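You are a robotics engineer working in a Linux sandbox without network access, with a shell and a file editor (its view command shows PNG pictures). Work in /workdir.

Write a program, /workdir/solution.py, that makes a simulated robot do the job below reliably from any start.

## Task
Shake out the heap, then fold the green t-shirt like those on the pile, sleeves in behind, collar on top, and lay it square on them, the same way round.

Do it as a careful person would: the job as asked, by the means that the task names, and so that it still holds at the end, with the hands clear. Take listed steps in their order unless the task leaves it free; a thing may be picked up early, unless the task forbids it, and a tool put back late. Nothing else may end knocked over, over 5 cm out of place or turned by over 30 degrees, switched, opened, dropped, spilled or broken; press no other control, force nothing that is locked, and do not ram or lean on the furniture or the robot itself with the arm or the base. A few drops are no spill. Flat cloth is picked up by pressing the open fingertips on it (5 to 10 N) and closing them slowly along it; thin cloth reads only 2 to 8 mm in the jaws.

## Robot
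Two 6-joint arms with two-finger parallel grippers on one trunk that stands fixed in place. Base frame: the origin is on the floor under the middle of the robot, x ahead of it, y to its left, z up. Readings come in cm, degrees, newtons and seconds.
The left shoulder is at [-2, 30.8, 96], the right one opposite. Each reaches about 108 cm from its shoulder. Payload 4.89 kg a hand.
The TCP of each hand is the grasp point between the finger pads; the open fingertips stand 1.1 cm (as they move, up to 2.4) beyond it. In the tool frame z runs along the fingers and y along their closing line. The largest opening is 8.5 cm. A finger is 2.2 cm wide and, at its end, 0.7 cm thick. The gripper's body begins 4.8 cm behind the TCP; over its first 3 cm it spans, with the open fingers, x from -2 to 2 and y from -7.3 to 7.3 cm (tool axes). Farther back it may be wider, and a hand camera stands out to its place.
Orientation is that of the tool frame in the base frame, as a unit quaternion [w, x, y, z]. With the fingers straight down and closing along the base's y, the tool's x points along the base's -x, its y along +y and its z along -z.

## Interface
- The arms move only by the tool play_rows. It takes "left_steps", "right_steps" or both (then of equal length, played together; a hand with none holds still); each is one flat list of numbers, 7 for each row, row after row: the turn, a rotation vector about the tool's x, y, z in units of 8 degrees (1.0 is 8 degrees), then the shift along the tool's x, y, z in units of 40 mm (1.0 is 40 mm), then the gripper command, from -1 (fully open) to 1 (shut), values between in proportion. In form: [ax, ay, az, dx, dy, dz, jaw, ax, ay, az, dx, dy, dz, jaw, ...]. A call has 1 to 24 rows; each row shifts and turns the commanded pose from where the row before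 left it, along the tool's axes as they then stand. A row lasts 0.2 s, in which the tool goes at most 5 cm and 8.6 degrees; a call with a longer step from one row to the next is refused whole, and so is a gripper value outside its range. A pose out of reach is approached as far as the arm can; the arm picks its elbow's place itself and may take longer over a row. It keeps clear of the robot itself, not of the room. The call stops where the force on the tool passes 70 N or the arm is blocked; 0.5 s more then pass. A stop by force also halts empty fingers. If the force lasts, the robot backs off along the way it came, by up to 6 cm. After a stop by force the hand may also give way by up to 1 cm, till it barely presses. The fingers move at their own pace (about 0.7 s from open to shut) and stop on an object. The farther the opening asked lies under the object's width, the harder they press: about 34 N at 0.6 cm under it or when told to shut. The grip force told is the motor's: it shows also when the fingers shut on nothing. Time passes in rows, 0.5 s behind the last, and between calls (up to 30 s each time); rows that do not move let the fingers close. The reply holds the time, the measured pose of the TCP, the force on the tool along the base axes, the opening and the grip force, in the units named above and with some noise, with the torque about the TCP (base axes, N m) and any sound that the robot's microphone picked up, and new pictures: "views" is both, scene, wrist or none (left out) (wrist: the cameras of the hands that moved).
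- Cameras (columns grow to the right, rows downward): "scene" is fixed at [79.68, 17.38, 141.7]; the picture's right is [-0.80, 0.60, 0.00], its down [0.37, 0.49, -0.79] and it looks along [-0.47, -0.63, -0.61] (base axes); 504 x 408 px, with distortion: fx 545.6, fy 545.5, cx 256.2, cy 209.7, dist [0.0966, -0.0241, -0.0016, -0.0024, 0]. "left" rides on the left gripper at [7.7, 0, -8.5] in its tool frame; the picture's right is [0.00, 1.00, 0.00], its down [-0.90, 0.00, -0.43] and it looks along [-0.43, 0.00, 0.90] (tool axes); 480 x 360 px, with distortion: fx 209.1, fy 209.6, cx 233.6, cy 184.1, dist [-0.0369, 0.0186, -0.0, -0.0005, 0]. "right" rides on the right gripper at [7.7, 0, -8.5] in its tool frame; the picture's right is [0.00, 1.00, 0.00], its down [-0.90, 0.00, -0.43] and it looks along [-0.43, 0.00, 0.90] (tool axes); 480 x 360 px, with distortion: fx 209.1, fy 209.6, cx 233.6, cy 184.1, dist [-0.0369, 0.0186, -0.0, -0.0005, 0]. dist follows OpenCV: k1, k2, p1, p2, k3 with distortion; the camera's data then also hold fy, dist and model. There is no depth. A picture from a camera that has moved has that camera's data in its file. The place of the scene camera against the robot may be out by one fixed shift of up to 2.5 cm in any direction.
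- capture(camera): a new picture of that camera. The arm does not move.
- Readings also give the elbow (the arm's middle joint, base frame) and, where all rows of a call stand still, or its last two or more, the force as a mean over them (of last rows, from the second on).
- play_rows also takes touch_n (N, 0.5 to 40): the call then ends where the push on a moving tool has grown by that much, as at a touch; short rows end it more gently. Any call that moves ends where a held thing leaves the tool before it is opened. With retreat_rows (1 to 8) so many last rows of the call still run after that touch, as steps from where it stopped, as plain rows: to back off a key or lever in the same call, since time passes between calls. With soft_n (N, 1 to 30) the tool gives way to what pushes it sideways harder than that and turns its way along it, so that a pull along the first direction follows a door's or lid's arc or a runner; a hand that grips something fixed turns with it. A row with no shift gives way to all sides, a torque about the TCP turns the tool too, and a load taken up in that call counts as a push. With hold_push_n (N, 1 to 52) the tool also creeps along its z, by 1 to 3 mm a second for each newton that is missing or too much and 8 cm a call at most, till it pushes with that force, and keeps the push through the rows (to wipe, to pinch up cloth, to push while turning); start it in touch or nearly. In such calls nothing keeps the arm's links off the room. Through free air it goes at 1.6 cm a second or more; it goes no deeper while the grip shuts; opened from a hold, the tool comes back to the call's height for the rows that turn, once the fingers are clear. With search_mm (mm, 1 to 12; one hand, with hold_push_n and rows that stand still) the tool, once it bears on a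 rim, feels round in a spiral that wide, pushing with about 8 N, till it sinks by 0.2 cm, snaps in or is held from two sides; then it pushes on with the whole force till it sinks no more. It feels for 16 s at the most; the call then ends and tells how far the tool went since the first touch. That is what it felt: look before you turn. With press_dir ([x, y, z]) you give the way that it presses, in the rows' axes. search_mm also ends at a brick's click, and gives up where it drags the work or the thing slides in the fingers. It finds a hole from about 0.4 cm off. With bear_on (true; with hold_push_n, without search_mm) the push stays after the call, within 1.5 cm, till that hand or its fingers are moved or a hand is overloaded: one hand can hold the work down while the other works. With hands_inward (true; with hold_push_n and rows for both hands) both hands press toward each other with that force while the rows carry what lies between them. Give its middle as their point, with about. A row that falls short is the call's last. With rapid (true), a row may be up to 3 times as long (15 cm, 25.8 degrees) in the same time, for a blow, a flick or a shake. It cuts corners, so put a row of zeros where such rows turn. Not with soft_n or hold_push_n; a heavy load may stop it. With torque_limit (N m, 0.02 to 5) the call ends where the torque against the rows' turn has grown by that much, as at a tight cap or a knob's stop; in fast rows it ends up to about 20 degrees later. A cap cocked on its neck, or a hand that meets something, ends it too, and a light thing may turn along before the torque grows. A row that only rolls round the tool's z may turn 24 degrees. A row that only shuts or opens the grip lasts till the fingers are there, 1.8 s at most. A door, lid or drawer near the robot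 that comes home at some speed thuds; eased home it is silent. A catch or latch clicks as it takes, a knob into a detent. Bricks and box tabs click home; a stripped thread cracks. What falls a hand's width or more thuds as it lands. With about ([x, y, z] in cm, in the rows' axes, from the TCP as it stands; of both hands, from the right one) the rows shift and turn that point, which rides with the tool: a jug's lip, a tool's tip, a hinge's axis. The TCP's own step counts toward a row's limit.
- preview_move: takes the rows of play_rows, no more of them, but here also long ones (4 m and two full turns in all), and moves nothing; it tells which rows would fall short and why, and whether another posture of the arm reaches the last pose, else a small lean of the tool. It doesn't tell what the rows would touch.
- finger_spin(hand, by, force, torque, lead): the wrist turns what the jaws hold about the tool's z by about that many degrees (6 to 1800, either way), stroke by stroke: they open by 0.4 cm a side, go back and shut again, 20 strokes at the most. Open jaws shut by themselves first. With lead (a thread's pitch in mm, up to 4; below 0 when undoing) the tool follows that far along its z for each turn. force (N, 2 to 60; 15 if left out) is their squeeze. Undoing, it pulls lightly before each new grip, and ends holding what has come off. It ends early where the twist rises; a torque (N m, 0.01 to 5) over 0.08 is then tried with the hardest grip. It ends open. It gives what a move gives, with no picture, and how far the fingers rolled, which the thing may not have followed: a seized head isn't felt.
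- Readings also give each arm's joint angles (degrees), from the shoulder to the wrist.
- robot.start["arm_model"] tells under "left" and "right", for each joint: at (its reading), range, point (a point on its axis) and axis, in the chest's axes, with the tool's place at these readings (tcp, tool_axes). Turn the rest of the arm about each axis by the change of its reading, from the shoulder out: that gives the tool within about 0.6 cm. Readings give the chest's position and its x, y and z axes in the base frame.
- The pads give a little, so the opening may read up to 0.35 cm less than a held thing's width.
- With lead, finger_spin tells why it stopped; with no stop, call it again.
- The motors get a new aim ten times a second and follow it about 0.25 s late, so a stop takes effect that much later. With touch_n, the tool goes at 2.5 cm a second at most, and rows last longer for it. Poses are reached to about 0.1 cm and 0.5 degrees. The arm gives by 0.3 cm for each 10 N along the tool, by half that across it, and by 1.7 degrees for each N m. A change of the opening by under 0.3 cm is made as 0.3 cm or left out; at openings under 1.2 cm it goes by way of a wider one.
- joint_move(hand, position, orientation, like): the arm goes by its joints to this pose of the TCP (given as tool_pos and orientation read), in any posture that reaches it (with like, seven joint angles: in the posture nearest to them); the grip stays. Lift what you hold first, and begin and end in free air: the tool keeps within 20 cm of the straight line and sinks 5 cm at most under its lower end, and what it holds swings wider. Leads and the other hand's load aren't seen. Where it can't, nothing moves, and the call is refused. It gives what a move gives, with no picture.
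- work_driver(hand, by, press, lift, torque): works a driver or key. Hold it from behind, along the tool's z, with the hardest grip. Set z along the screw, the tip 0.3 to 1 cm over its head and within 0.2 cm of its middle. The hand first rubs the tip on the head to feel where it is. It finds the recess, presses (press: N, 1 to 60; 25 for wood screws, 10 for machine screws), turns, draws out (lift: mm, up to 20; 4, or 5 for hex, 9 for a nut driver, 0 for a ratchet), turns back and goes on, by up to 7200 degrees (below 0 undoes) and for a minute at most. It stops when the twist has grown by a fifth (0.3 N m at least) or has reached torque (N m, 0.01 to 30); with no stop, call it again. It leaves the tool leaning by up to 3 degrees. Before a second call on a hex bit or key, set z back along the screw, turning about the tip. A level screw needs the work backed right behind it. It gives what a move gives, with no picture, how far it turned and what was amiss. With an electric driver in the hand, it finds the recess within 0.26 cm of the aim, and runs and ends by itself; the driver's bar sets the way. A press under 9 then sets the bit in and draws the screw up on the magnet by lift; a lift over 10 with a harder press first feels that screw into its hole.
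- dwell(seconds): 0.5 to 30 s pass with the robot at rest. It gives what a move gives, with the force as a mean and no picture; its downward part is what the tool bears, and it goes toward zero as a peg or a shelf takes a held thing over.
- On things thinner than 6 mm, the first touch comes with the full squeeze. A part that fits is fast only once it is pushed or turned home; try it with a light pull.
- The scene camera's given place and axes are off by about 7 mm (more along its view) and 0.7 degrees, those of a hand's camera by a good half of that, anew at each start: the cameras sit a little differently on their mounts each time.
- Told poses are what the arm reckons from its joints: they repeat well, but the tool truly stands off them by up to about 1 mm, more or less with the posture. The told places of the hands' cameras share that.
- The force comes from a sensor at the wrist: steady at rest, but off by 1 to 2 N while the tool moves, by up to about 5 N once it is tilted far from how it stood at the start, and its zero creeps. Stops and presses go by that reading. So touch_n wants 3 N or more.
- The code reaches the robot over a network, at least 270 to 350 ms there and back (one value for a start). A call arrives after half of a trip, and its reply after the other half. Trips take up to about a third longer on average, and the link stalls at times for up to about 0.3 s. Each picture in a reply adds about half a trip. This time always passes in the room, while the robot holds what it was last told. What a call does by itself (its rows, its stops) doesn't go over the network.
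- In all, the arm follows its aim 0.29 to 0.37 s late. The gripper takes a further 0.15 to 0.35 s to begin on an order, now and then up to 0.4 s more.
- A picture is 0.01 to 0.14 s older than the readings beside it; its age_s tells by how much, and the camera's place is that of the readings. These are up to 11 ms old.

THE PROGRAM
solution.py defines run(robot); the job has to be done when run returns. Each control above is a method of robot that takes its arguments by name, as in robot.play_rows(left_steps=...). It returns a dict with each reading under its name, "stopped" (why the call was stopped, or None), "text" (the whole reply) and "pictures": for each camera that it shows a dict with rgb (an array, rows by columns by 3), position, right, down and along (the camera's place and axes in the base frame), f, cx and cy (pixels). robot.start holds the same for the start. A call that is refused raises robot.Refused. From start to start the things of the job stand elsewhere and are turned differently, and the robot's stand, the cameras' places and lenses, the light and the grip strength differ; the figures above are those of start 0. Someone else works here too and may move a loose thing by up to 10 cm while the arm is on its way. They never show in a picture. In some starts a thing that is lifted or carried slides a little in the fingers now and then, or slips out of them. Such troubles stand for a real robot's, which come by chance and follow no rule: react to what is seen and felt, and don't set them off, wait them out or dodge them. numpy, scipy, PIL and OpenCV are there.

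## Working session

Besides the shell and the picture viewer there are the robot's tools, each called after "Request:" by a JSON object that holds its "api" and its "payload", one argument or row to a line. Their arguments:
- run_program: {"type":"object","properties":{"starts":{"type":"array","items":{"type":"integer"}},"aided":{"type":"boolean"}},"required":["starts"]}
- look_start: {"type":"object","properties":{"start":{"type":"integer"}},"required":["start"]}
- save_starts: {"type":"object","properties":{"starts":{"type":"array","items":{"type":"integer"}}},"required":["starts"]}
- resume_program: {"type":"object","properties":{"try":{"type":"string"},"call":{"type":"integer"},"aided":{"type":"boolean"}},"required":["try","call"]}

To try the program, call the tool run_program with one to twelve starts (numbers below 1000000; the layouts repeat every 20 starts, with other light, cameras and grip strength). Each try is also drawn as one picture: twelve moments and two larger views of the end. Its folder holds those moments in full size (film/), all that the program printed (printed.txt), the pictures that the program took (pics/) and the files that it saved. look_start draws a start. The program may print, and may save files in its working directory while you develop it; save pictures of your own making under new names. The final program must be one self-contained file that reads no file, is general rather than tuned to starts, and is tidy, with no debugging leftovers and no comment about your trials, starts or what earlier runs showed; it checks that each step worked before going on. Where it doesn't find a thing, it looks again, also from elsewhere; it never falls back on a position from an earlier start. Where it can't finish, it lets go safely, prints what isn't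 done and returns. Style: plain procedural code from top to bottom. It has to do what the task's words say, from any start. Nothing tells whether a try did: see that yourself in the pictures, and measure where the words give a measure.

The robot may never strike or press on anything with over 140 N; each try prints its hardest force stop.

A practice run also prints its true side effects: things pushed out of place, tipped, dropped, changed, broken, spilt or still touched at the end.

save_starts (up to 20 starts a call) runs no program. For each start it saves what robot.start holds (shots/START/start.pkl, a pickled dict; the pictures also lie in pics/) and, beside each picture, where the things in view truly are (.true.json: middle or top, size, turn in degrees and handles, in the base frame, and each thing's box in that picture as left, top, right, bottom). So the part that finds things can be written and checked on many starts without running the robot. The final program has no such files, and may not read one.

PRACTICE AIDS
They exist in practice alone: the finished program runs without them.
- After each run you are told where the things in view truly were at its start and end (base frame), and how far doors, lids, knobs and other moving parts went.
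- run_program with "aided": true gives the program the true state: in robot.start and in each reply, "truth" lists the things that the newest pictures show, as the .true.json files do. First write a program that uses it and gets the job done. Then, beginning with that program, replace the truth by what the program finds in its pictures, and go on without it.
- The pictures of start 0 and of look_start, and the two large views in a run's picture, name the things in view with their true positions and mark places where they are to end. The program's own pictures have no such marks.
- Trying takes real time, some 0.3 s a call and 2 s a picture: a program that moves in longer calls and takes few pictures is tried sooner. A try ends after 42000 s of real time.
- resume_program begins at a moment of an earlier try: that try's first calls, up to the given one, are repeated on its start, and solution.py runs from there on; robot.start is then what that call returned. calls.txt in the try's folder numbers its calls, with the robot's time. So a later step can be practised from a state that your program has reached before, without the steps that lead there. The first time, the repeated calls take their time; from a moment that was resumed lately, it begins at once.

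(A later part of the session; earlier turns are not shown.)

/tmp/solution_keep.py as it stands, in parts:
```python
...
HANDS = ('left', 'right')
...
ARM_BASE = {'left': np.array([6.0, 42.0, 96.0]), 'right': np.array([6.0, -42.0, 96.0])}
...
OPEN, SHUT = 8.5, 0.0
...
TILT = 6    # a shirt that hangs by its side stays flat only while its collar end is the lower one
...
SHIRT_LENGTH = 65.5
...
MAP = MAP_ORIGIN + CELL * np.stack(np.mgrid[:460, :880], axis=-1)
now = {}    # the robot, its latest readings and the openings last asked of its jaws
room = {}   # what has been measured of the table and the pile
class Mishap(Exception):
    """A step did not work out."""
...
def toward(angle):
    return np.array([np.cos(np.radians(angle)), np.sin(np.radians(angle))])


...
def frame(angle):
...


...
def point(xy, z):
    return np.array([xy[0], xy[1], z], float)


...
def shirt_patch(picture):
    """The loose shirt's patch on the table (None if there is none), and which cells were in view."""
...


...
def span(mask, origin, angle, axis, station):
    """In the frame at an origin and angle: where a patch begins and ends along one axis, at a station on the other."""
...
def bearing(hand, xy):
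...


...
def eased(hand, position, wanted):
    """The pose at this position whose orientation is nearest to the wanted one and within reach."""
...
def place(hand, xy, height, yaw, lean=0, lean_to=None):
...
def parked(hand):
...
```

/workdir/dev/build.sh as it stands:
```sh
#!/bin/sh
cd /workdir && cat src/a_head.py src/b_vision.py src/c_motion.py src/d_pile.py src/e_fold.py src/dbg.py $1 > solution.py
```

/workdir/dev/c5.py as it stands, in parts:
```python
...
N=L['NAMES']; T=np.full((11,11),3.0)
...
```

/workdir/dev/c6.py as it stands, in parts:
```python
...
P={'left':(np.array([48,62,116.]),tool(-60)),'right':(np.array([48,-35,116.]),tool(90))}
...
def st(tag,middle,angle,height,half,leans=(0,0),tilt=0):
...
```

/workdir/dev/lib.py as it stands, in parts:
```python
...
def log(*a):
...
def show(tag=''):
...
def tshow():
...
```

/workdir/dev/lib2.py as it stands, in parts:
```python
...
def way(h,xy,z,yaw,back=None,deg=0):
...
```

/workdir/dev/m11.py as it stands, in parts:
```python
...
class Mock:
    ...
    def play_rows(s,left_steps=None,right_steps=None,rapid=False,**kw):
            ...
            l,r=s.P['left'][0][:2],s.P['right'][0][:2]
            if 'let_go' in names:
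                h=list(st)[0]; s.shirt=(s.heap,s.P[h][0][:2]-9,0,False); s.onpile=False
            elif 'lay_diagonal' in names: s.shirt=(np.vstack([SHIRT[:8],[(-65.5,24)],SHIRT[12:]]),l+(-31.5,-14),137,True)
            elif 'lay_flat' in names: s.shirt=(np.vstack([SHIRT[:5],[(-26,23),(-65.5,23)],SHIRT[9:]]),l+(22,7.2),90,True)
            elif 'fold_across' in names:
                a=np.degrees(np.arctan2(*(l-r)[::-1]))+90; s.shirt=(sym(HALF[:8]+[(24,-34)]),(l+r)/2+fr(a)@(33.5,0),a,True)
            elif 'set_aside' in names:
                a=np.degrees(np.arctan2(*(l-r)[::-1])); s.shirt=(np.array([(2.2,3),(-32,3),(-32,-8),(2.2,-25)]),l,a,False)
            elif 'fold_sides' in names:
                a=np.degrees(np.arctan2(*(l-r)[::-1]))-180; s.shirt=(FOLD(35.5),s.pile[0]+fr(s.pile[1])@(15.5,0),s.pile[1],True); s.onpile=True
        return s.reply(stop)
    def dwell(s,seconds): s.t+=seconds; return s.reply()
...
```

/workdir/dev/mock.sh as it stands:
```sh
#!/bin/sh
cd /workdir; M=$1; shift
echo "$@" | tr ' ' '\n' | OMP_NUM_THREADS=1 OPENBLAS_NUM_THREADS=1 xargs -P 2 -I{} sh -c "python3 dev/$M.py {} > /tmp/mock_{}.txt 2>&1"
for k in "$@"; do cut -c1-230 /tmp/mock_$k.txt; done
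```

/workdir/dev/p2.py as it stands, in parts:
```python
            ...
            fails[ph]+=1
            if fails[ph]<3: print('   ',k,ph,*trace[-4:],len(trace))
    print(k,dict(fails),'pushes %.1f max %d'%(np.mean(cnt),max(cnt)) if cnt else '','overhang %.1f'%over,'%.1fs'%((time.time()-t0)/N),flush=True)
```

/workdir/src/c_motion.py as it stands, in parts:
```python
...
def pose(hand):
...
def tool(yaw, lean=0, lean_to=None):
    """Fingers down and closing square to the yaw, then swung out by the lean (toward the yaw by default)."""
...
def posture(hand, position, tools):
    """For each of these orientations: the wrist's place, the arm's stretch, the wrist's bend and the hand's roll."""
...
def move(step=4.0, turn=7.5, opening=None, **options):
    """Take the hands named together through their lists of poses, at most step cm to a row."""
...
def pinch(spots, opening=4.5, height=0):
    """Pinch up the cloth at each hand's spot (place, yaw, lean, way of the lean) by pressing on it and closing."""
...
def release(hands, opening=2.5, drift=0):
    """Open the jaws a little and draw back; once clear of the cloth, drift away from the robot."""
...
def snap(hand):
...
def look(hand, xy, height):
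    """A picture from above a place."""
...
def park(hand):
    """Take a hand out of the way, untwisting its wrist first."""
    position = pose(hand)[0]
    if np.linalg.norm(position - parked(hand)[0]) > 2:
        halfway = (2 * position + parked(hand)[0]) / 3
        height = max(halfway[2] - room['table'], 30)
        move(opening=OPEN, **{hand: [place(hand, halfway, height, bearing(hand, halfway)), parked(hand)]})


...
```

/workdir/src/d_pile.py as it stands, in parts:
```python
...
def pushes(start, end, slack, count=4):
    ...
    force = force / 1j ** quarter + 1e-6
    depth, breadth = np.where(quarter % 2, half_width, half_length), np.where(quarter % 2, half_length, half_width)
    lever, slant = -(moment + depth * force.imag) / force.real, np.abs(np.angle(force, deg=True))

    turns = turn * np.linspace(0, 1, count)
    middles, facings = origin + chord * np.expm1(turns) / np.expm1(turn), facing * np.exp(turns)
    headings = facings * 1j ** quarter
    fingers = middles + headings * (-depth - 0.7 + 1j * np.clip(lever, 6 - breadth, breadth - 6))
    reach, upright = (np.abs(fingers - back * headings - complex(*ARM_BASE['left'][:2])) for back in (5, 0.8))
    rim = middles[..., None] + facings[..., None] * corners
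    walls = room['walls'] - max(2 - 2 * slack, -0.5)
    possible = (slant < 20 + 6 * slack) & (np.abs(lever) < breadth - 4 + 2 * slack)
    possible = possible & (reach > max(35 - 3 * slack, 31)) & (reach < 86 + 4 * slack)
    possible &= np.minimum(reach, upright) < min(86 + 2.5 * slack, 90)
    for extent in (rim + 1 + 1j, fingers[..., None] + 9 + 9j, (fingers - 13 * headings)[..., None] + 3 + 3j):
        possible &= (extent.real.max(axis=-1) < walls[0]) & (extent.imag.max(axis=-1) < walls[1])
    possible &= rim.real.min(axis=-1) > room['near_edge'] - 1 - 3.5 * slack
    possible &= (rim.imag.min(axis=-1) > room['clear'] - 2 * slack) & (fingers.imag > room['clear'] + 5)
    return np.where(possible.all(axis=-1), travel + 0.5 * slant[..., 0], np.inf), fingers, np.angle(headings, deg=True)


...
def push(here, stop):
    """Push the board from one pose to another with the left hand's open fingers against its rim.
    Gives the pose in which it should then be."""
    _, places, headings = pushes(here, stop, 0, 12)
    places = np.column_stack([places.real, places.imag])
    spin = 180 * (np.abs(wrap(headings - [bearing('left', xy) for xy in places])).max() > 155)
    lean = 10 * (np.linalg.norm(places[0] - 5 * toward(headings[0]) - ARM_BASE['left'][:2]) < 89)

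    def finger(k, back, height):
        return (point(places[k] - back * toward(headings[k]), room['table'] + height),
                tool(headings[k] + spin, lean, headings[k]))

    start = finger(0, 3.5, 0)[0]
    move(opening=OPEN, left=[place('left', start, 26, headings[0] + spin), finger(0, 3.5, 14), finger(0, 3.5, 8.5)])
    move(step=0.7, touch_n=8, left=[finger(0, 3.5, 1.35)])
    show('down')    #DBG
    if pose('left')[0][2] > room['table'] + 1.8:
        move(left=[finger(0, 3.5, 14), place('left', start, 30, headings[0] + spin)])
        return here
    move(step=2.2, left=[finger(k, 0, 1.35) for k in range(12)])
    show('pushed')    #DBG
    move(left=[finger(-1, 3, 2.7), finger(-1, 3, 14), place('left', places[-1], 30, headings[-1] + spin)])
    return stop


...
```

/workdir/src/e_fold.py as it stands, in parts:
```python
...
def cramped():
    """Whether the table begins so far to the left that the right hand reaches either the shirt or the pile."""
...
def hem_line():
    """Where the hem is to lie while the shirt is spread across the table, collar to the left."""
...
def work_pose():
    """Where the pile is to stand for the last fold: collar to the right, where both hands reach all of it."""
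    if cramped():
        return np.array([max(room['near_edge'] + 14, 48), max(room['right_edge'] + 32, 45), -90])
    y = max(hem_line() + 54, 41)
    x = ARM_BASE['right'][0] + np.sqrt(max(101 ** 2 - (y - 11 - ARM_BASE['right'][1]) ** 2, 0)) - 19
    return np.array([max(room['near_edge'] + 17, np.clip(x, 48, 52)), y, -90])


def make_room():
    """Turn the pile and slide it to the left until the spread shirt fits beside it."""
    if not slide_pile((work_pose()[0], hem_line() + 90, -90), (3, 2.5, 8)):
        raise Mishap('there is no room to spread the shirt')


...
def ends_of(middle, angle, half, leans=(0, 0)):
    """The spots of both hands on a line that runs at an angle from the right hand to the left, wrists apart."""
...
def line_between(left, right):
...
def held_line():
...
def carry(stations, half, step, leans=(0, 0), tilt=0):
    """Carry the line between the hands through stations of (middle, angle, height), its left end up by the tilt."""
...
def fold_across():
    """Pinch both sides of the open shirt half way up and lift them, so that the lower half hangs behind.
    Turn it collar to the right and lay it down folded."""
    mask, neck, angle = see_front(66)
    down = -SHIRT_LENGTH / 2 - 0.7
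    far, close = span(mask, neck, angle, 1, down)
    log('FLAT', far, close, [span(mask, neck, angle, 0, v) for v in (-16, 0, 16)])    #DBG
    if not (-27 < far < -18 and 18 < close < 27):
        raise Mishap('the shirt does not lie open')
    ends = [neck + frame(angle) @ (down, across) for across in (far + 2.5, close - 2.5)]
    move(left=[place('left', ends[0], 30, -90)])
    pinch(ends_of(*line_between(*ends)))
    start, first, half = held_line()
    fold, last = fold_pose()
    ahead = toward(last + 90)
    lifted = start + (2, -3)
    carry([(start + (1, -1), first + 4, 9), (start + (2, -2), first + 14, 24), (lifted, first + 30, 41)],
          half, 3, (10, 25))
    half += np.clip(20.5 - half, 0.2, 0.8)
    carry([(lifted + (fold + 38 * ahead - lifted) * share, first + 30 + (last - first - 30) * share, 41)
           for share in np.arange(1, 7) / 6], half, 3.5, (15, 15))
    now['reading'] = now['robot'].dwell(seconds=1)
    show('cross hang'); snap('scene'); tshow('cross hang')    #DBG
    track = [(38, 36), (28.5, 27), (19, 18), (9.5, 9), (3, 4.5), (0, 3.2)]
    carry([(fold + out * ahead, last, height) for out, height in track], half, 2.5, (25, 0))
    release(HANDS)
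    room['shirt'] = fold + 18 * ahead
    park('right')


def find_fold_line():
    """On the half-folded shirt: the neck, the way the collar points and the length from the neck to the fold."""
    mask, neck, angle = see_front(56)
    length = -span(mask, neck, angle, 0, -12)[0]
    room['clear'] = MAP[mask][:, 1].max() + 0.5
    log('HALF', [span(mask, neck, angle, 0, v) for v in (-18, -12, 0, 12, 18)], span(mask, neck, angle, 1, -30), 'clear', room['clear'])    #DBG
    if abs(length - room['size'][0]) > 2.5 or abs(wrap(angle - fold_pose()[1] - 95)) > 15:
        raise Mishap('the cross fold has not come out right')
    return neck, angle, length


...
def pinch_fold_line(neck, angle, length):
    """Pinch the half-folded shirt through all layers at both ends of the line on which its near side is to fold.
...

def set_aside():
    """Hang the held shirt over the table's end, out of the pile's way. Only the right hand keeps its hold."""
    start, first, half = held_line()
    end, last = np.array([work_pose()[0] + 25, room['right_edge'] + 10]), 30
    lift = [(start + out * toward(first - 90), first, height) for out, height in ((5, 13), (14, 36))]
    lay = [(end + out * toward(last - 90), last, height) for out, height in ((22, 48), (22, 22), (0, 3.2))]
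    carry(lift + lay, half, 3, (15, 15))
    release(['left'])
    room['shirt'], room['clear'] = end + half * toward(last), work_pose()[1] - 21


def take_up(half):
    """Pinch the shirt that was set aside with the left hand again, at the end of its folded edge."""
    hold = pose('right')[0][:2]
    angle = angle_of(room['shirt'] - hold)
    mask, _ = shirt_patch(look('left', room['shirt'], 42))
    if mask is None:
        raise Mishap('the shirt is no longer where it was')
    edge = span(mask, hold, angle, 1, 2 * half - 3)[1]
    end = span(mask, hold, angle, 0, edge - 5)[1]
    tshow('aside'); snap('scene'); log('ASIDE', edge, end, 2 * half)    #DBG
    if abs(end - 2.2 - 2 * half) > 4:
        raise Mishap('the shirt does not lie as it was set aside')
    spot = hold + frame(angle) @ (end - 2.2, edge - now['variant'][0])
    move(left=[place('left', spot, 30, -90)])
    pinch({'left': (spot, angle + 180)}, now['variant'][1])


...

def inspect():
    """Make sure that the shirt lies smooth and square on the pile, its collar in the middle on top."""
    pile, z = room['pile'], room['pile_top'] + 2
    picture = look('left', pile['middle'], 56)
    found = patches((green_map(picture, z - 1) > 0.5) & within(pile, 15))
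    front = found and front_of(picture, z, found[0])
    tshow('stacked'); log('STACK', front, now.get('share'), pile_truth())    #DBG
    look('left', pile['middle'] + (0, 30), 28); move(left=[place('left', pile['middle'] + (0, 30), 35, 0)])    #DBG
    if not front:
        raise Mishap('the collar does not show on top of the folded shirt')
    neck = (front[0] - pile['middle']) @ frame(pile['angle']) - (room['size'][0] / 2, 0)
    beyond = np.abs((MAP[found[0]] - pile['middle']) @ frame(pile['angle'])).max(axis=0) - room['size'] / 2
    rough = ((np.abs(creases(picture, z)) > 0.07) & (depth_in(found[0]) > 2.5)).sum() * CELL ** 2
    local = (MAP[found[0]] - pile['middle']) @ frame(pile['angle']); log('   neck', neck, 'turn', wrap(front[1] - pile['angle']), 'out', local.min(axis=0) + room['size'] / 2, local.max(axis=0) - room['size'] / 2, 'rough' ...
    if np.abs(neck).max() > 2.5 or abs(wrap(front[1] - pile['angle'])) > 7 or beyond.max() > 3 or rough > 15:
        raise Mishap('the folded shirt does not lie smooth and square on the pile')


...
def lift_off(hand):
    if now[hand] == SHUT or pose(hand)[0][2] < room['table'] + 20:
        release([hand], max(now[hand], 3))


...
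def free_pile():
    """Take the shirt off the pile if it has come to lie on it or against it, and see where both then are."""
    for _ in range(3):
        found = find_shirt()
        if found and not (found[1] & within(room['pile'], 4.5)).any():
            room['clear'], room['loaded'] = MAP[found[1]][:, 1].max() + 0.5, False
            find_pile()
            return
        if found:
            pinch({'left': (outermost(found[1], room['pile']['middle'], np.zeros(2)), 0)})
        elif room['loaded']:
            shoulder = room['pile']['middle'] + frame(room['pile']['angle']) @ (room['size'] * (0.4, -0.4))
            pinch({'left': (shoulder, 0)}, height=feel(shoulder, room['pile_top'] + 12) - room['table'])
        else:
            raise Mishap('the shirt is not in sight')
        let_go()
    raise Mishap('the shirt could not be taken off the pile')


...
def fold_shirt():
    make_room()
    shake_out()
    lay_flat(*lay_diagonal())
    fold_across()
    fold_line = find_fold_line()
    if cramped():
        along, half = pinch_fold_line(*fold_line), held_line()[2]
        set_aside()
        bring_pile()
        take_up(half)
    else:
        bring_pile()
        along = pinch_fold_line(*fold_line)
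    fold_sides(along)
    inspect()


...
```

View /workdir/view/a.jpg

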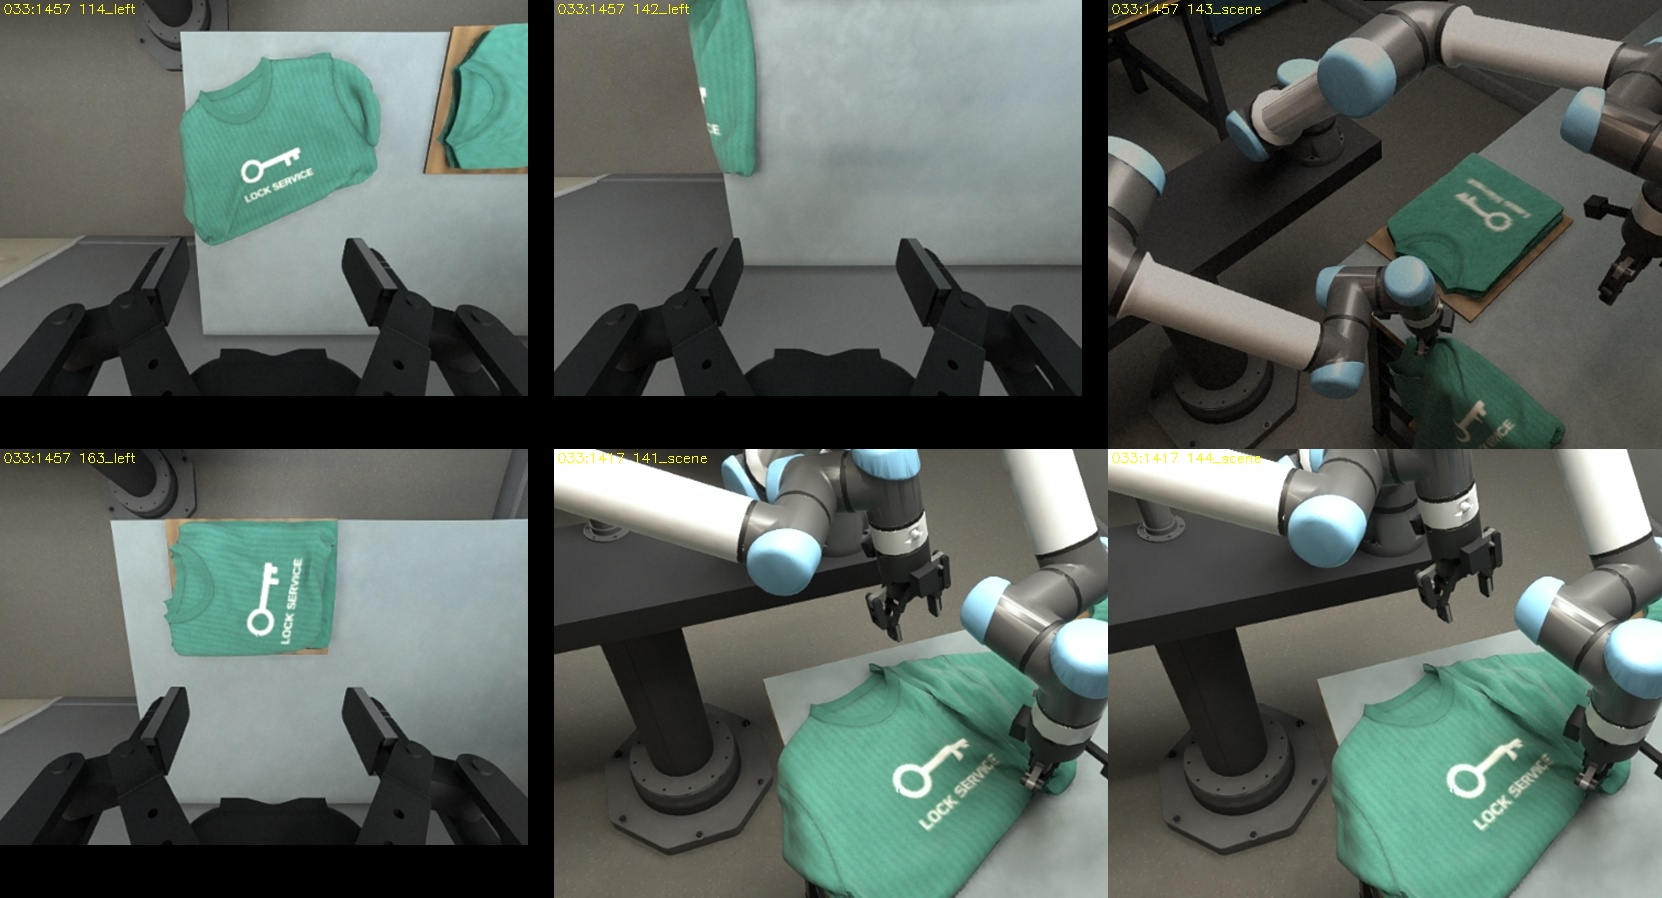

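```bash
cd /workdir; cat > dev/c8.py <<'E'
import sys; sys.path.insert(0,'/workdir/dev')
exec(open('/workdir/dev/c6.py').read().split("if __name__")[0])
def mg(tag):
    G=L['gaps'](L['links']('left',*P['left'])[0],L['links']('right',*P['right'])[0])-T; i=G.argmin()
    print(tag,np.round(P['right'][0],1),'%.1f'%G.min(),N[i//11]+'-'+N[i%11])
l,r=np.array([66.14,53.23]),np.array([41.3,46.4])
sp=ends_of(*line_between(l,np.array([40.45,42.2]))); P['left']=place('left',l,3.2,*sp['left'][1:])
sp=ends_of(*line_between(l,r)); P['right']=place('right',r,2.9,*sp['right'][1:]); mg('pinch')
p,R=P['right']
for b in (5,11,15,18,22): P['right']=eased('right',p-b*R[:,2],R); mg('back %d'%b)
P['right']=eased('right',p-15*R[:,2],R); p,R=P['right']
hw=(2*p+parked('right')[0])/3
for h in (30,17):
  q,Q=place('right',hw,h,bearing('right',hw)); w=Rotation.from_matrix(R.T@Q).as_rotvec()
  for s in (0,.03,.06,.12,.25,.5): P['right']=(p+(q-p)*s,R@Rotation.from_rotvec(w*s).as_matrix()); mg('park %d %.2f'%(h,s))
print()
hf=13.4; m=np.array([53,50.]); f=25; aw=toward(f-90)
for o,h in ((14,36),(20,56)): st('lift',m+o*aw,f,h,hf,(15,15))
a=55; end=np.array([70,30])+hf*toward(a); aw=toward(a-90); print(end)
for o,h in ((-5,56),(2,46),(12,36),(24.9,23),(17,22),(6,8),(0,4.3)): st('z',end+o*aw,a,h,hf,(15,15))
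for o,h in ((5,13),(14,36),(20,61)): st('lift',end+o*aw,a,h,hf,(15,15))
E
python3 dev/c8.py 2>&1 | tail -34
```

```text
pinch [41.3 46.4 76.9] 7.5 w2-w2
back 5 [41.  45.4 81.8] 6.1 fore-w2
back 11 [40.7 44.1 87.6] 3.1 upper-w2
back 15 [40.5 43.3 91.6] 0.1 elbow-hand
back 18 [40.4 42.7 94.5] -2.7 elbow-hand
back 22 [40.2 41.8 98.4] -6.3 elbow-hand
park 30 0.00 [40.5 43.3 91.6] 0.1 elbow-hand
park 30 0.03 [40.6 42.5 91.9] -0.2 elbow-hand
park 30 0.06 [40.7 41.7 92.3] -0.6 elbow-hand
park 30 0.12 [40.8 40.2 93. ] -1.1 elbow-hand
park 30 0.25 [41.1 36.8 94.7] -1.7 elbow-hand
park 30 0.50 [41.8 30.2 97.8] -0.5 elbow-hand
park 17 0.00 [40.5 43.3 91.6] 0.1 elbow-hand
park 17 0.03 [40.6 42.5 91.5] 0.1 elbow-hand
park 17 0.06 [40.7 41.7 91.5] 0.2 elbow-hand
park 17 0.12 [40.8 40.2 91.5] 0.3 elbow-hand
park 17 0.25 [41.1 36.8 91.4] 1.1 elbow-hand
park 17 0.50 [41.8 30.2 91.3] 3.6 elbow-hand

lift         margin  10.1 elbow-w2           l ( 71, 43,36) lean 15 roll -162 strain 0.0 | r ( 47, 32,36) lean 15 roll  -25 strain 0.0 |
lift         margin   4.7 elbow-camera       l ( 74, 38,56) lean 15 roll -156 strain 0.0 | r ( 49, 26,56) lean 26 roll  -21 strain 0.0 |
[77.68592425 40.97663739]
z            margin  15.5 elbow-knuckles     l ( 81, 55,56) lean 26 roll -152 strain 0.0 | r ( 66, 33,56) lean 56 roll   -2 strain 0.0 |
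z            margin  18.1 elbow-knuckles     l ( 87, 51,46) lean 21 roll -147 strain 0.0 | r ( 72, 29,46) lean 46 roll   17 strain 0.0 |
z            margin  18.9 hand-fingers       l ( 95, 45,36) lean 23 roll -141 strain 0.0 | r ( 80, 23,36) lean 38 roll   24 strain 0.0 |
z            margin  17.9 hand-fingers       l (106, 38,23) lean 36 roll -121 strain 0.0 | r ( 90, 16,23) lean 40 roll   17 strain 0.0 |
z            margin  19.2 hand-fingers       l ( 99, 42,22) lean 21 roll -138 strain 0.0 | r ( 84, 20,22) lean 32 roll   26 strain 0.0 |
z            margin  19.5 hand-hand          l ( 90, 49, 8) lean 15 roll -143 strain 0.0 | r ( 75, 27, 8) lean 22 roll   20 strain 0.0 |
z            margin  19.0 hand-hand          l ( 85, 52, 4) lean 15 roll -147 strain 0.0 | r ( 70, 30, 4) lean 18 roll   17 strain 0.0 |
lift         margin  19.5 hand-hand          l ( 89, 49,13) lean 15 roll -144 strain 0.0 | r ( 74, 27,13) lean 22 roll   20 strain 0.0 |
lift         margin  18.7 hand-fingers       l ( 97, 44,36) lean 26 roll -140 strain 0.0 | r ( 81, 22,36) lean 42 roll   23 strain 0.0 |
lift         margin  16.0 hand-fingers       l (102, 40,61) lean 67 roll -119 strain 0.0 | r ( 86, 19,61) lean 87 roll    1 strain 1.2 |
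```

```bash
cd /workdir; python3 - <<'E'
import re
def sub(f,a,b):
    s=open(f).read(); assert s.count(a)==1,(f,a,s.count(a)); open(f,'w').write(s.replace(a,b))
f='src/e_fold.py'; s=open(f).read()
i,j=s.index('def set_aside():'),s.index('def inspect():')
s=s[:i]+'''def lay_in_z(end, last, base, turn, ahead):
    """Lift the shirt by the line between the hands, going so far ahead, so that one side hangs behind. Lay it down
    in a Z, so that the other side ends up behind too. The line is to end with its middle at a place, at the last
    angle and on a base that high; the Z turns that far from it."""
    start, first, half = held_line()
    away, leans = ahead * toward(first - 90), (15, 15)

    def station(out, height, tilt=0):
        return end - frame(last) @ (height * np.sin(np.radians(tilt)), out), last + tilt, base + height

    carry([(start + 0.25 * away, first, 13), (start + 0.7 * away, first, 36)], half, 3.5, leans)
    half += 0.4
    raised, (over, heading, top) = start + away, station(2 * turn - 51, 56, TILT)
    shares = np.linspace(0, 1, 2 + int(abs(heading - first) / 25))
    carry([(raised + (over - raised) * share, first + (heading - first) * share, top) for share in shares],
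          half, 3.5, leans, TILT)
    now['reading'] = now['robot'].dwell(seconds=1)
    show('over'); snap('scene'); tshow('over')    #DBG
    carry([station(2 * turn + 1.9 - height, height, TILT) for height in (46, 36, turn + 3)], half, 2.5, leans, TILT)
    carry([station(turn + 1.9, turn)], half, 2.5, leans)
    carry([station(turn - 6.1, turn - 1), station(6, 8), station(0, 4.3)], half, 2.5, leans)
    show('laid')    #DBG


def set_aside():
    """Lay the held shirt down out of the pile's way. Only the right hand keeps its hold."""
    hold = np.array([work_pose()[0] + 22, room['right_edge'] + 10])
    lay_in_z(hold + held_line()[2] * toward(55), 55, 0, 23, 20)
    room['shirt'], room['clear'] = pose('left')[0][:2], work_pose()[1] - 21
    release(['left'], drift=7)


def take_up():
    """Pinch the shirt that was set aside with the left hand again, at the end of its folded edge."""
    hold = pose('right')[0][:2]
    _, angle, half = line_between(room['shirt'], hold)
    mask, _ = shirt_patch(look('left', room['shirt'], 42))
    if mask is None:
        raise Mishap('the shirt is no longer where it was')
    edge = span(mask, hold, angle, 1, 2 * half - 3)[1]
    end = span(mask, hold, angle, 0, edge - 5)[1]
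    tshow('aside'); snap('scene'); log('ASIDE', edge, end, 2 * half)    #DBG
    if abs(end - 2.2 - 2 * half) > 4 or abs(edge - 3) > 4:
        raise Mishap('the shirt does not lie as it was set aside')
    spot = hold + frame(angle) @ (end - 2.2, edge - now['variant'][0])
    move(left=[place('left', spot, 30, -90)])
    pinch({'left': (spot, angle + 180)}, now['variant'][1])


def fold_sides(along):
    """Lay the shirt on the pile with both its sides behind. The hands' middle is that far along from its own."""
    pile, half_width = room['pile'], room['size'][1] / 2
    inset = half_width - 3.1
    room['loaded'] = True
    lay_in_z(pile['middle'] + frame(pile['angle']) @ (along, -inset), pile['angle'] + 180,
             room['pile_top'] - room['table'], half_width + inset + 1.4, 8 if cramped() else 20)
    release(HANDS, drift=7)
    room['clear'] = room['right_edge']
    park('right')


'''+s[j:]
open(f,'w').write(s)
sub(f,"along, half = pinch_fold_line(*fold_line), held_line()[2]","along = pinch_fold_line(*fold_line)")
sub(f,"take_up(half)","take_up()")
sub(f,"(work_pose()[0], hem_line() + 90, -90)","(work_pose()[0], min(hem_line() + 90, 94), -90)")
sub(f,"down = -SHIRT_LENGTH / 2 - 0.7","down = -SHIRT_LENGTH / 2 - 0.9")
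sub(f,"abs(length - room['size'][0]) > 2.5 or","abs(length + 0.3 - room['size'][0]) > 2.6 or")
sub(f,'''    if cramped():
        start = end = np.array([76, room['right_edge'] + 12]) + (hand == 'left') * np.array([14, 10])
''','''    if cramped():
        start, end = np.array([(84, 20), (88, 32)] if hand == 'left' else [(66, 12), (76, 12)]) + (0, room['right_edge'])
''')
sub(f,'''            room['clear'], room['loaded'] = MAP[found[1]][:, 1].max() + 0.5, False
''','''            room['clear'], room['loaded'] = MAP[found[1]][:, 1].max() + 0.5, False
            if room['clear'] > room['pile']['middle'][1] - 12:    # it lies beside the pile's way
                room['clear'] = room['right_edge']
''')
sub(f,"pose(hand)[0][2] < room['table'] + 20:","pose(hand)[0][2] < room['table'] + 12:")
f='src/c_motion.py'
sub(f,"height = max(halfway[2] - room['table'], 30)","height = max(min(halfway[2], position[2]) - room['table'], 20)")
f='src/d_pile.py'
sub(f,"for back in (5, 0.8))","for back in (5, 2.5))")
s=open(f).read()
i,j=s.index("    lean = 10 * (np"),s.index("    start = finger(0, 3.5, 0)[0]")
s=s[:i]+'''
    def finger(k, back, height):    # the hand leans back from the pile as far as the arm reaches
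        position = point(places[k] - back * toward(headings[k]), room['table'] + height)
        options = np.array([tool(headings[k] + spin, lean, headings[k]) for lean in (10, 5, 0, -5)])
        return position, options[np.argmin(np.maximum(posture('left', position, options)[1], 79))]

'''+s[j:]
open(f,'w').write(s)
sub('dev/m11.py',"np.array([(2.2,3),(-32,3),(-32,-8),(2.2,-25)])","np.array([(2.2,3),(-32,3),(-32,-22),(2.2,-22)])")
E
cat > dev/e17.py <<'E'

PATIENCE = 200
_run = run
def run(robot):
    now['variant'] = [(1.8, 6), (1.6, 7), (1.5, 5)][int(robot.start['pictures']['left']['rgb'].sum()) % 3]
    log('VARIANT', now['variant'])
    _run(robot)
E
dev/build.sh dev/e17.py; dev/mock.sh m11 17 3;  grep -E "^(over|laid|ASIDE|pinched)" /tmp/m17/log.txt /tmp/m3/log.txt | cut -c1-200; FAIL="take_up:1" dev/mock.sh m11 17; FAIL="fold_sides:3" dev/mock.sh m11 17; OMP_NUM_THREADS=1 python3 dev/p2.py 150 17
```

```text
  start 17 [('fold_across', 903), ('pinch', 455)] {'clear': ((1.8), 'upper', 'w2')}
  start 17 [('fold_across', 903), ('pinch', 457)] {'clear': ((3.8), 'upper', 'w2')}
17 t 380 114 [] 6
  start 3 [('fold_across', 903), ('pinch', 455)] {'clear': ((2.4), 'upper', 'w2')}
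3 t 347 103 [] 6
/tmp/m17/log.txt:pinched t 92.5 | l [85.52, 45.64, 77.3] F[0.0, 0.0, 0.0] gap 0.6 g 30 j -28.5 | r [48.0, -35.0, 116.0] F[0.0, 0.0, 0.0] gap 8.5 g 0 j 37.1
/tmp/m17/log.txt:pinched t 140.6 | l [42.57, 39.27, 77.3] F[0.0, 0.0, 0.0] gap 0.6 g 30 j -28.5 | r [83.72, -0.02, 84.0] F[0.0, 0.0, 0.0] gap 0.6 g 30 j 37.1
/tmp/m17/log.txt:pinched t 174.7 | l [82.3, 38.08, 77.3] F[0.0, 0.0, 0.0] gap 0.6 g 30 j -28.5 | r [39.44, 38.03, 77.3] F[0.0, 0.0, 0.0] gap 0.6 g 30 j 37.1
/tmp/m17/log.txt:pinched t 217.1 | l [65.57, 54.96, 77.22] F[0.0, 0.0, 0.0] gap 0.6 g 30 j -28.5 | r [39.74, 44.59, 77.26] F[0.0, 0.0, 0.0] gap 0.6 g 30 j 37.1
/tmp/m17/log.txt:over t 226.2 | l [78.46, 51.96, 131.49] F[0.0, 0.0, 0.0] gap 0.6 g 30 j -28.5 | r [64.65, 27.05, 128.5] F[0.0, 0.0, 0.0] gap 0.6 g 30 j 37.1
/tmp/m17/log.txt:laid t 236.5 | l [87.22, 53.16, 78.3] F[0.0, 0.0, 0.0] gap 0.6 g 30 j -28.5 | r [70.8, 29.7, 78.3] F[0.0, 0.0, 0.0] gap 0.6 g 30 j 37.1
/tmp/m17/log.txt:ASIDE 3.06 31.04 28.64
/tmp/m17/log.txt:pinched t 276.7 | l [86.18, 54.22, 77.3] F[0.0, 0.0, 0.0] gap 0.6 g 30 j -28.5 | r [70.8, 29.7, 78.3] F[0.0, 0.0, 0.0] gap 0.6 g 30 j 37.1
/tmp/m17/log.txt:over t 287.2 | l [38.72, 61.2, 135.87] F[0.0, 0.0, 0.0] gap 0.6 g 30 j -28.5 | r [41.53, 31.76, 132.76] F[0.0, 0.0, 0.0] gap 0.6 g 30 j 37.1
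/tmp/m17/log.txt:laid t 297.5 | l [37.49, 67.24, 82.61] F[0.0, 0.0, 0.0] gap 0.6 g 30 j -28.5 | r [37.21, 37.49, 82.61] F[0.0, 0.0, 0.0] gap 0.6 g 30 j 37.1
/tmp/m3/log.txt:pinched t 109.5 | l [65.62, 28.05, 77.3] F[0.0, 0.0, 0.0] gap 0.6 g 30 j -20.2 | r [48.0, -35.0, 116.0] F[0.0, 0.0, 0.0] gap 8.5 g 0 j 22.5
/tmp/m3/log.txt:pinched t 156.6 | l [40.62, 27.47, 77.3] F[0.0, 0.0, 0.0] gap 0.6 g 30 j -20.2 | r [81.7, -12.09, 84.0] F[0.0, 0.0, 0.0] gap 0.6 g 30 j 22.5
/tmp/m3/log.txt:pinched t 191.3 | l [81.3, 35.04, 77.3] F[0.0, 0.0, 0.0] gap 0.6 g 30 j -20.2 | r [38.44, 35.0, 77.3] F[0.0, 0.0, 0.0] gap 0.6 g 30 j 22.5
/tmp/m3/log.txt:pinched t 262.9 | l [41.71, 34.73, 77.3] F[0.0, 0.0, 0.0] gap 0.6 g 30 j -20.2 | r [38.88, 7.61, 77.3] F[0.0, 0.0, 0.0] gap 0.6 g 30 j 22.5
/tmp/m3/log.txt:over t 273.0 | l [39.78, 68.06, 136.27] F[0.0, 0.0, 0.0] gap 0.6 g 30 j -20.2 | r [42.3, 40.26, 133.33] F[0.0, 0.0, 0.0] gap 0.6 g 30 j 22.5
/tmp/m3/log.txt:laid t 283.3 | l [39.06, 74.07, 83.1] F[0.0, 0.0, 0.0] gap 0.6 g 30 j -20.2 | r [38.66, 46.01, 83.1] F[0.0, 0.0, 0.0] gap 0.6 g 30 j 22.5
  start 17 [('fold_across', 903), ('pinch', 455)] {'clear': ((1.8), 'upper', 'w2')}
  start 17 [('fold_across', 903), ('pinch', 457)] {'clear': ((3.8), 'upper', 'w2')}
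   injected in take_up
The shirt is not folded neatly on the pile: the shirt could not be taken off the pile.
The pile is not back where it stood: the pile is not back in its place.
17 t 1068 330 ['MISHAP fold_shirt: injected in take_up t 267.2 | l [87.1, 52.07, 107.59] F[0.0, 0.0, 0.0] ', 'MISHAP free_pile: the shirt could not be taken off the pile t 365.6 | l [48.0, 62.0, 116.0', 'MISHAP free_pile: the shir
  start 17 [('fold_across', 903), ('pinch', 455)] {'clear': ((1.8), 'upper', 'w2')}
  start 17 [('fold_across', 903), ('pinch', 457)] {'clear': ((3.8), 'upper', 'w2')}
   injected in fold_sides
The shirt is not folded neatly on the pile: the shirt could not be taken off the pile.
The pile is not back where it stood: the pile is not back in its place.
17 t 1096 339 ['MISHAP fold_shirt: injected in fold_sides t 291.7 | l [61.73, 63.71, 109.78] F[0.0, 0.0, 0', 'MISHAP free_pile: the shirt could not be taken off the pile t 393.7 | l [48.0, 62.0, 116.0', 'MISHAP free_pile: the shir
    17 room [ 60.8  97.8 -10.7] [ 76.7  90.7 -25.6] 2
    17 room [59.5 98.5 -9.6] [ 75.8  90.2 -27.5] 2
    17 bring [59.9 99.4 -9.8] [ 75.   89.4 -28.3] [ 50.3  92.9 -89.1] [ 52.   52.6 -74.9] 4
    17 bring [ 54.5  96.  -67.8] [ 55.1  84.1 -68.5] [ 49.1  95.9 -89.1] [ 52.3  51.5 -74.9] 6
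17 {'room': 12, 'bring': 2} pushes 7.3 max 13 overhang 7.4 0.5s
```

```bash
cd /workdir; python3 - <<'E'
def sub(f,a,b):
    s=open(f).read(); assert s.count(a)==1,(f,a,s.count(a)); open(f,'w').write(s.replace(a,b))
f='src/d_pile.py'
sub(f,'''    reach, upright = (np.abs(fingers - back * headings - complex(*ARM_BASE['left'][:2])) for back in (5, 2.5))
''','''    reach, upright = (np.abs(fingers - back * headings - complex(*ARM_BASE['left'][:2])) for back in (5, 1.4))
''')
sub(f,"min(86 + 2.5 * slack, 90)","min(86 + 2.5 * slack, 90.7)")
sub(f,'''    start = finger(0, 3.5, 0)[0]
    move(opening=OPEN, left=[place('left', start, 26, headings[0] + spin), finger(0, 3.5, 14), finger(0, 3.5, 8.5)])
''','''    above = [place('left', finger(0, 3.5, 0)[0], 26, headings[0] + spin), eased('left', *finger(0, 3.5, 14))]
    move(opening=OPEN, left=above + [finger(0, 3.5, 8.5)])
''')
sub(f,'''        move(left=[finger(0, 3.5, 14), place('left', start, 30, headings[0] + spin)])
''','''        move(left=above[::-1])
''')
sub(f,'''    move(left=[finger(-1, 3, 2.7), finger(-1, 3, 14), place('left', places[-1], 30, headings[-1] + spin)])
''','''    move(left=[finger(-1, 3, 2.7), eased('left', *finger(-1, 3, 14)),
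               place('left', places[-1], 30, headings[-1] + spin)])
''')
sub('src/e_fold.py','''        start, end = np.array([(84, 20), (88, 32)] if hand == 'left' else [(66, 12), (76, 12)]) + (0, room['right_edge'])
''','''        start, end = np.add([(90, 20), (93, 32)] if hand == 'left' else [(66, 12), (76, 12)], (0, room['right_edge']))
''')
E
sed -i 's/if fails\[ph\]<3/if fails[ph]<6/' dev/p2.py; dev/build.sh dev/e17.py; (FAIL="take_up:1" dev/mock.sh m11 17 & OMP_NUM_THREADS=1 python3 dev/p2.py 200 17; wait)
```

```text
  start 17 [('fold_across', 904), ('pinch', 455)] {'clear': ((1.8), 'upper', 'w2')}
  start 17 [('fold_across', 904), ('pinch', 457)] {'clear': ((3.8), 'upper', 'w2')}
   injected in take_up
  start 17 [('fold_across', 904), ('pinch', 455)] {'clear': ((1.8), 'upper', 'w2')}
  start 17 [('fold_across', 904), ('pinch', 457)] {'clear': ((3.8), 'upper', 'w2')}
17 t 642 195 ['MISHAP fold_shirt: injected in take_up t 267.2 | l [87.1, 52.07, 107.59] F[0.0, 0.0, 0.0] '] 8
    17 room [ 60.8  97.8 -10.7] [ 76.7  90.7 -25.6] 2
    17 room [ 60.3  98.5 -10.2] [ 74.9  92.5 -14.9] 2
    17 bring [59.9 99.4 -9.8] [ 75.   89.4 -28.3] [ 50.3  92.9 -89.1] [ 52.   52.6 -74.9] 4
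    17 bring [ 54.5  96.  -67.8] [ 55.1  84.1 -68.5] [ 49.1  95.9 -89.1] [ 52.3  51.5 -74.9] 6
    17 room [60.2 97.9 -9.1] [ 76.7  90.7 -25.6] 2
17 {'room': 3, 'bring': 2} pushes 7.1 max 13 overhang 7.4 0.5s
```

```bash
cd /workdir; cat >> dev/e17.py <<'E'
def return_pile(): pass
E
dev/build.sh dev/e17.py; dev/mock.sh m11 17 0 | grep -v "^  start"; rm -rf old/src_034; cp -r src old/src_034
```

```text
17 t 315 97 [] 3
0 t 295 89 [] 4
```

Request:
{"api": "run_program", "payload": {
  "starts": [1557,1577,1597,1617,1637,1657],
  "aided": true
}}

```text
start 1557: the program ran to its end; ended at 217 s after 73 calls; force stops 0; side effects: pile board was pushed out of place; picture: runs/034_start1557/film.png
truly, at the start (base frame, cm): green t-shirt middle [76.6, 36.8, 78.1], its own corners (two of the hem, then the upper outer ends) [[88.6, 31.4, 74.3], [74.1, 35.2, 74.2], [89.6, 42.6, 74.2], [81.7, 27.3, 74.1]], the middle of its top edge [65.6, 44.3, 74.8], 13% lying open
truly, at the end (base frame, cm): green t-shirt middle [76.6, 36.8, 78.1], its own corners (two of the hem, then the upper outer ends) [[88.6, 31.4, 74.3], [74.1, 35.2, 74.2], [89.6, 42.6, 74.2], [81.7, 27.3, 74.1]], the middle of its top edge [65.6, 44.3, 74.8], 13% lying open
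The shirt is not folded neatly on the pile: the left hand fell short.

start 1577: the program ran to its end; ended at 396 s after 134 calls; force stops 0; side effects: pile board was pushed out of place; picture: runs/034_start1577/film.png
truly, at the start (base frame, cm): green t-shirt middle [76.6, 36.8, 78.1], its own corners (two of the hem, then the upper outer ends) [[88.6, 31.4, 74.3], [74.1, 35.2, 74.2], [89.6, 42.6, 74.2], [81.7, 27.3, 74.1]], the middle of its top edge [65.6, 44.3, 74.8], 13% lying open
truly, at the end (base frame, cm): green t-shirt middle [49.7, 55.9, 80.2], its own corners (two of the hem, then the upper outer ends) [[48.0, 46.0, 79.9], [44.0, 43.5, 79.9], [53.0, 52.0, 80.0], [46.1, 52.0, 78.9]], the middle of its top edge [49.8, 36.2, 79.0], 29% lying open; folded green t-shirt middle [48.8, 52.4, 77.8], turned -179.0 degrees

start 1597: the program ran to its end; ended at 380 s after 129 calls; force stops 0; side effects: pile board was pushed out of place; picture: runs/034_start1597/film.png
truly, at the start (base frame, cm): green t-shirt middle [76.6, 36.8, 78.1], its own corners (two of the hem, then the upper outer ends) [[88.6, 31.4, 74.3], [74.1, 35.2, 74.2], [89.6, 42.6, 74.2], [81.7, 27.3, 74.1]], the middle of its top edge [65.6, 44.3, 74.8], 13% lying open
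truly, at the end (base frame, cm): green t-shirt middle [48.5, 52.8, 80.3], its own corners (two of the hem, then the upper outer ends) [[48.4, 41.9, 79.0], [45.4, 40.7, 79.7], [56.3, 46.3, 80.8], [49.2, 49.3, 78.9]], the middle of its top edge [48.5, 34.0, 79.0], 27% lying open; folded green t-shirt middle [47.9, 51.2, 77.8], turned -179.0 degrees; folded green t-shirt middle [48.3, 50.8, 75.9], turned 179.0 degrees; shirt board middle [48.1, 50.6, 74.4], turned -180.0 degrees
The shirt is not folded neatly on the pile: the folded shirt does not lie smooth and square on the pile.

start 1617: the program ran to its end; ended at 374 s after 129 calls; force stops 0; side effects: pile board was pushed out of place; picture: runs/034_start1617/film.png
truly, at the start (base frame, cm): green t-shirt middle [76.6, 36.8, 78.1], its own corners (two of the hem, then the upper outer ends) [[88.6, 31.4, 74.3], [74.1, 35.2, 74.2], [89.6, 42.6, 74.2], [81.7, 27.3, 74.1]], the middle of its top edge [65.6, 44.3, 74.8], 13% lying open
truly, at the end (base frame, cm): green t-shirt middle [49.5, 54.5, 80.2], its own corners (two of the hem, then the upper outer ends) [[48.4, 43.3, 79.0], [45.1, 43.0, 79.7], [54.2, 47.3, 79.6], [47.0, 49.0, 78.9]], the middle of its top edge [48.5, 34.7, 79.0], 30% lying open; folded green t-shirt middle [48.8, 51.8, 77.8], turned -179.0 degrees

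start 1637: the program ran to its end; ended at 425 s after 139 calls; force stops 0; side effects: pile board was pushed out of place; picture: runs/034_start1637/film.png
truly, at the start (base frame, cm): green t-shirt middle [76.6, 36.8, 78.1], its own corners (two of the hem, then the upper outer ends) [[88.6, 31.4, 74.3], [74.1, 35.2, 74.2], [89.6, 42.6, 74.2], [81.7, 27.3, 74.1]], the middle of its top edge [65.6, 44.3, 74.8], 13% lying open
truly, at the end (base frame, cm): green t-shirt middle [49.0, 53.4, 80.0], its own corners (two of the hem, then the upper outer ends) [[49.0, 38.9, 79.0], [45.0, 39.5, 79.1], [55.9, 51.0, 80.1], [43.6, 47.5, 78.9]], the middle of its top edge [48.0, 35.2, 79.0], 27% lying open; folded green t-shirt middle [48.0, 52.0, 77.8], turned -179.0 degrees

start 1657: the program ran to its end; ended at 361 s after 114 calls; force stops 0; side effects: pile board was pushed out of place; picture: runs/034_start1657/film.png
truly, at the start (base frame, cm): green t-shirt middle [76.6, 36.8, 78.1], its own corners (two of the hem, then the upper outer ends) [[88.6, 31.4, 74.3], [74.1, 35.2, 74.2], [89.6, 42.6, 74.2], [81.7, 27.3, 74.1]], the middle of its top edge [65.6, 44.3, 74.8], 13% lying open
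truly, at the end (base frame, cm): green t-shirt middle [94.5, 42.6, 77.6], its own corners (two of the hem, then the upper outer ends) [[103.0, 37.4, 74.2], [92.7, 36.4, 77.1], [85.7, 36.3, 74.1], [95.2, 45.3, 74.1]], the middle of its top edge [95.0, 32.9, 74.2], 12% lying open
The shirt is not folded neatly on the pile: the shoulder and the hem could not be pinched together.
```

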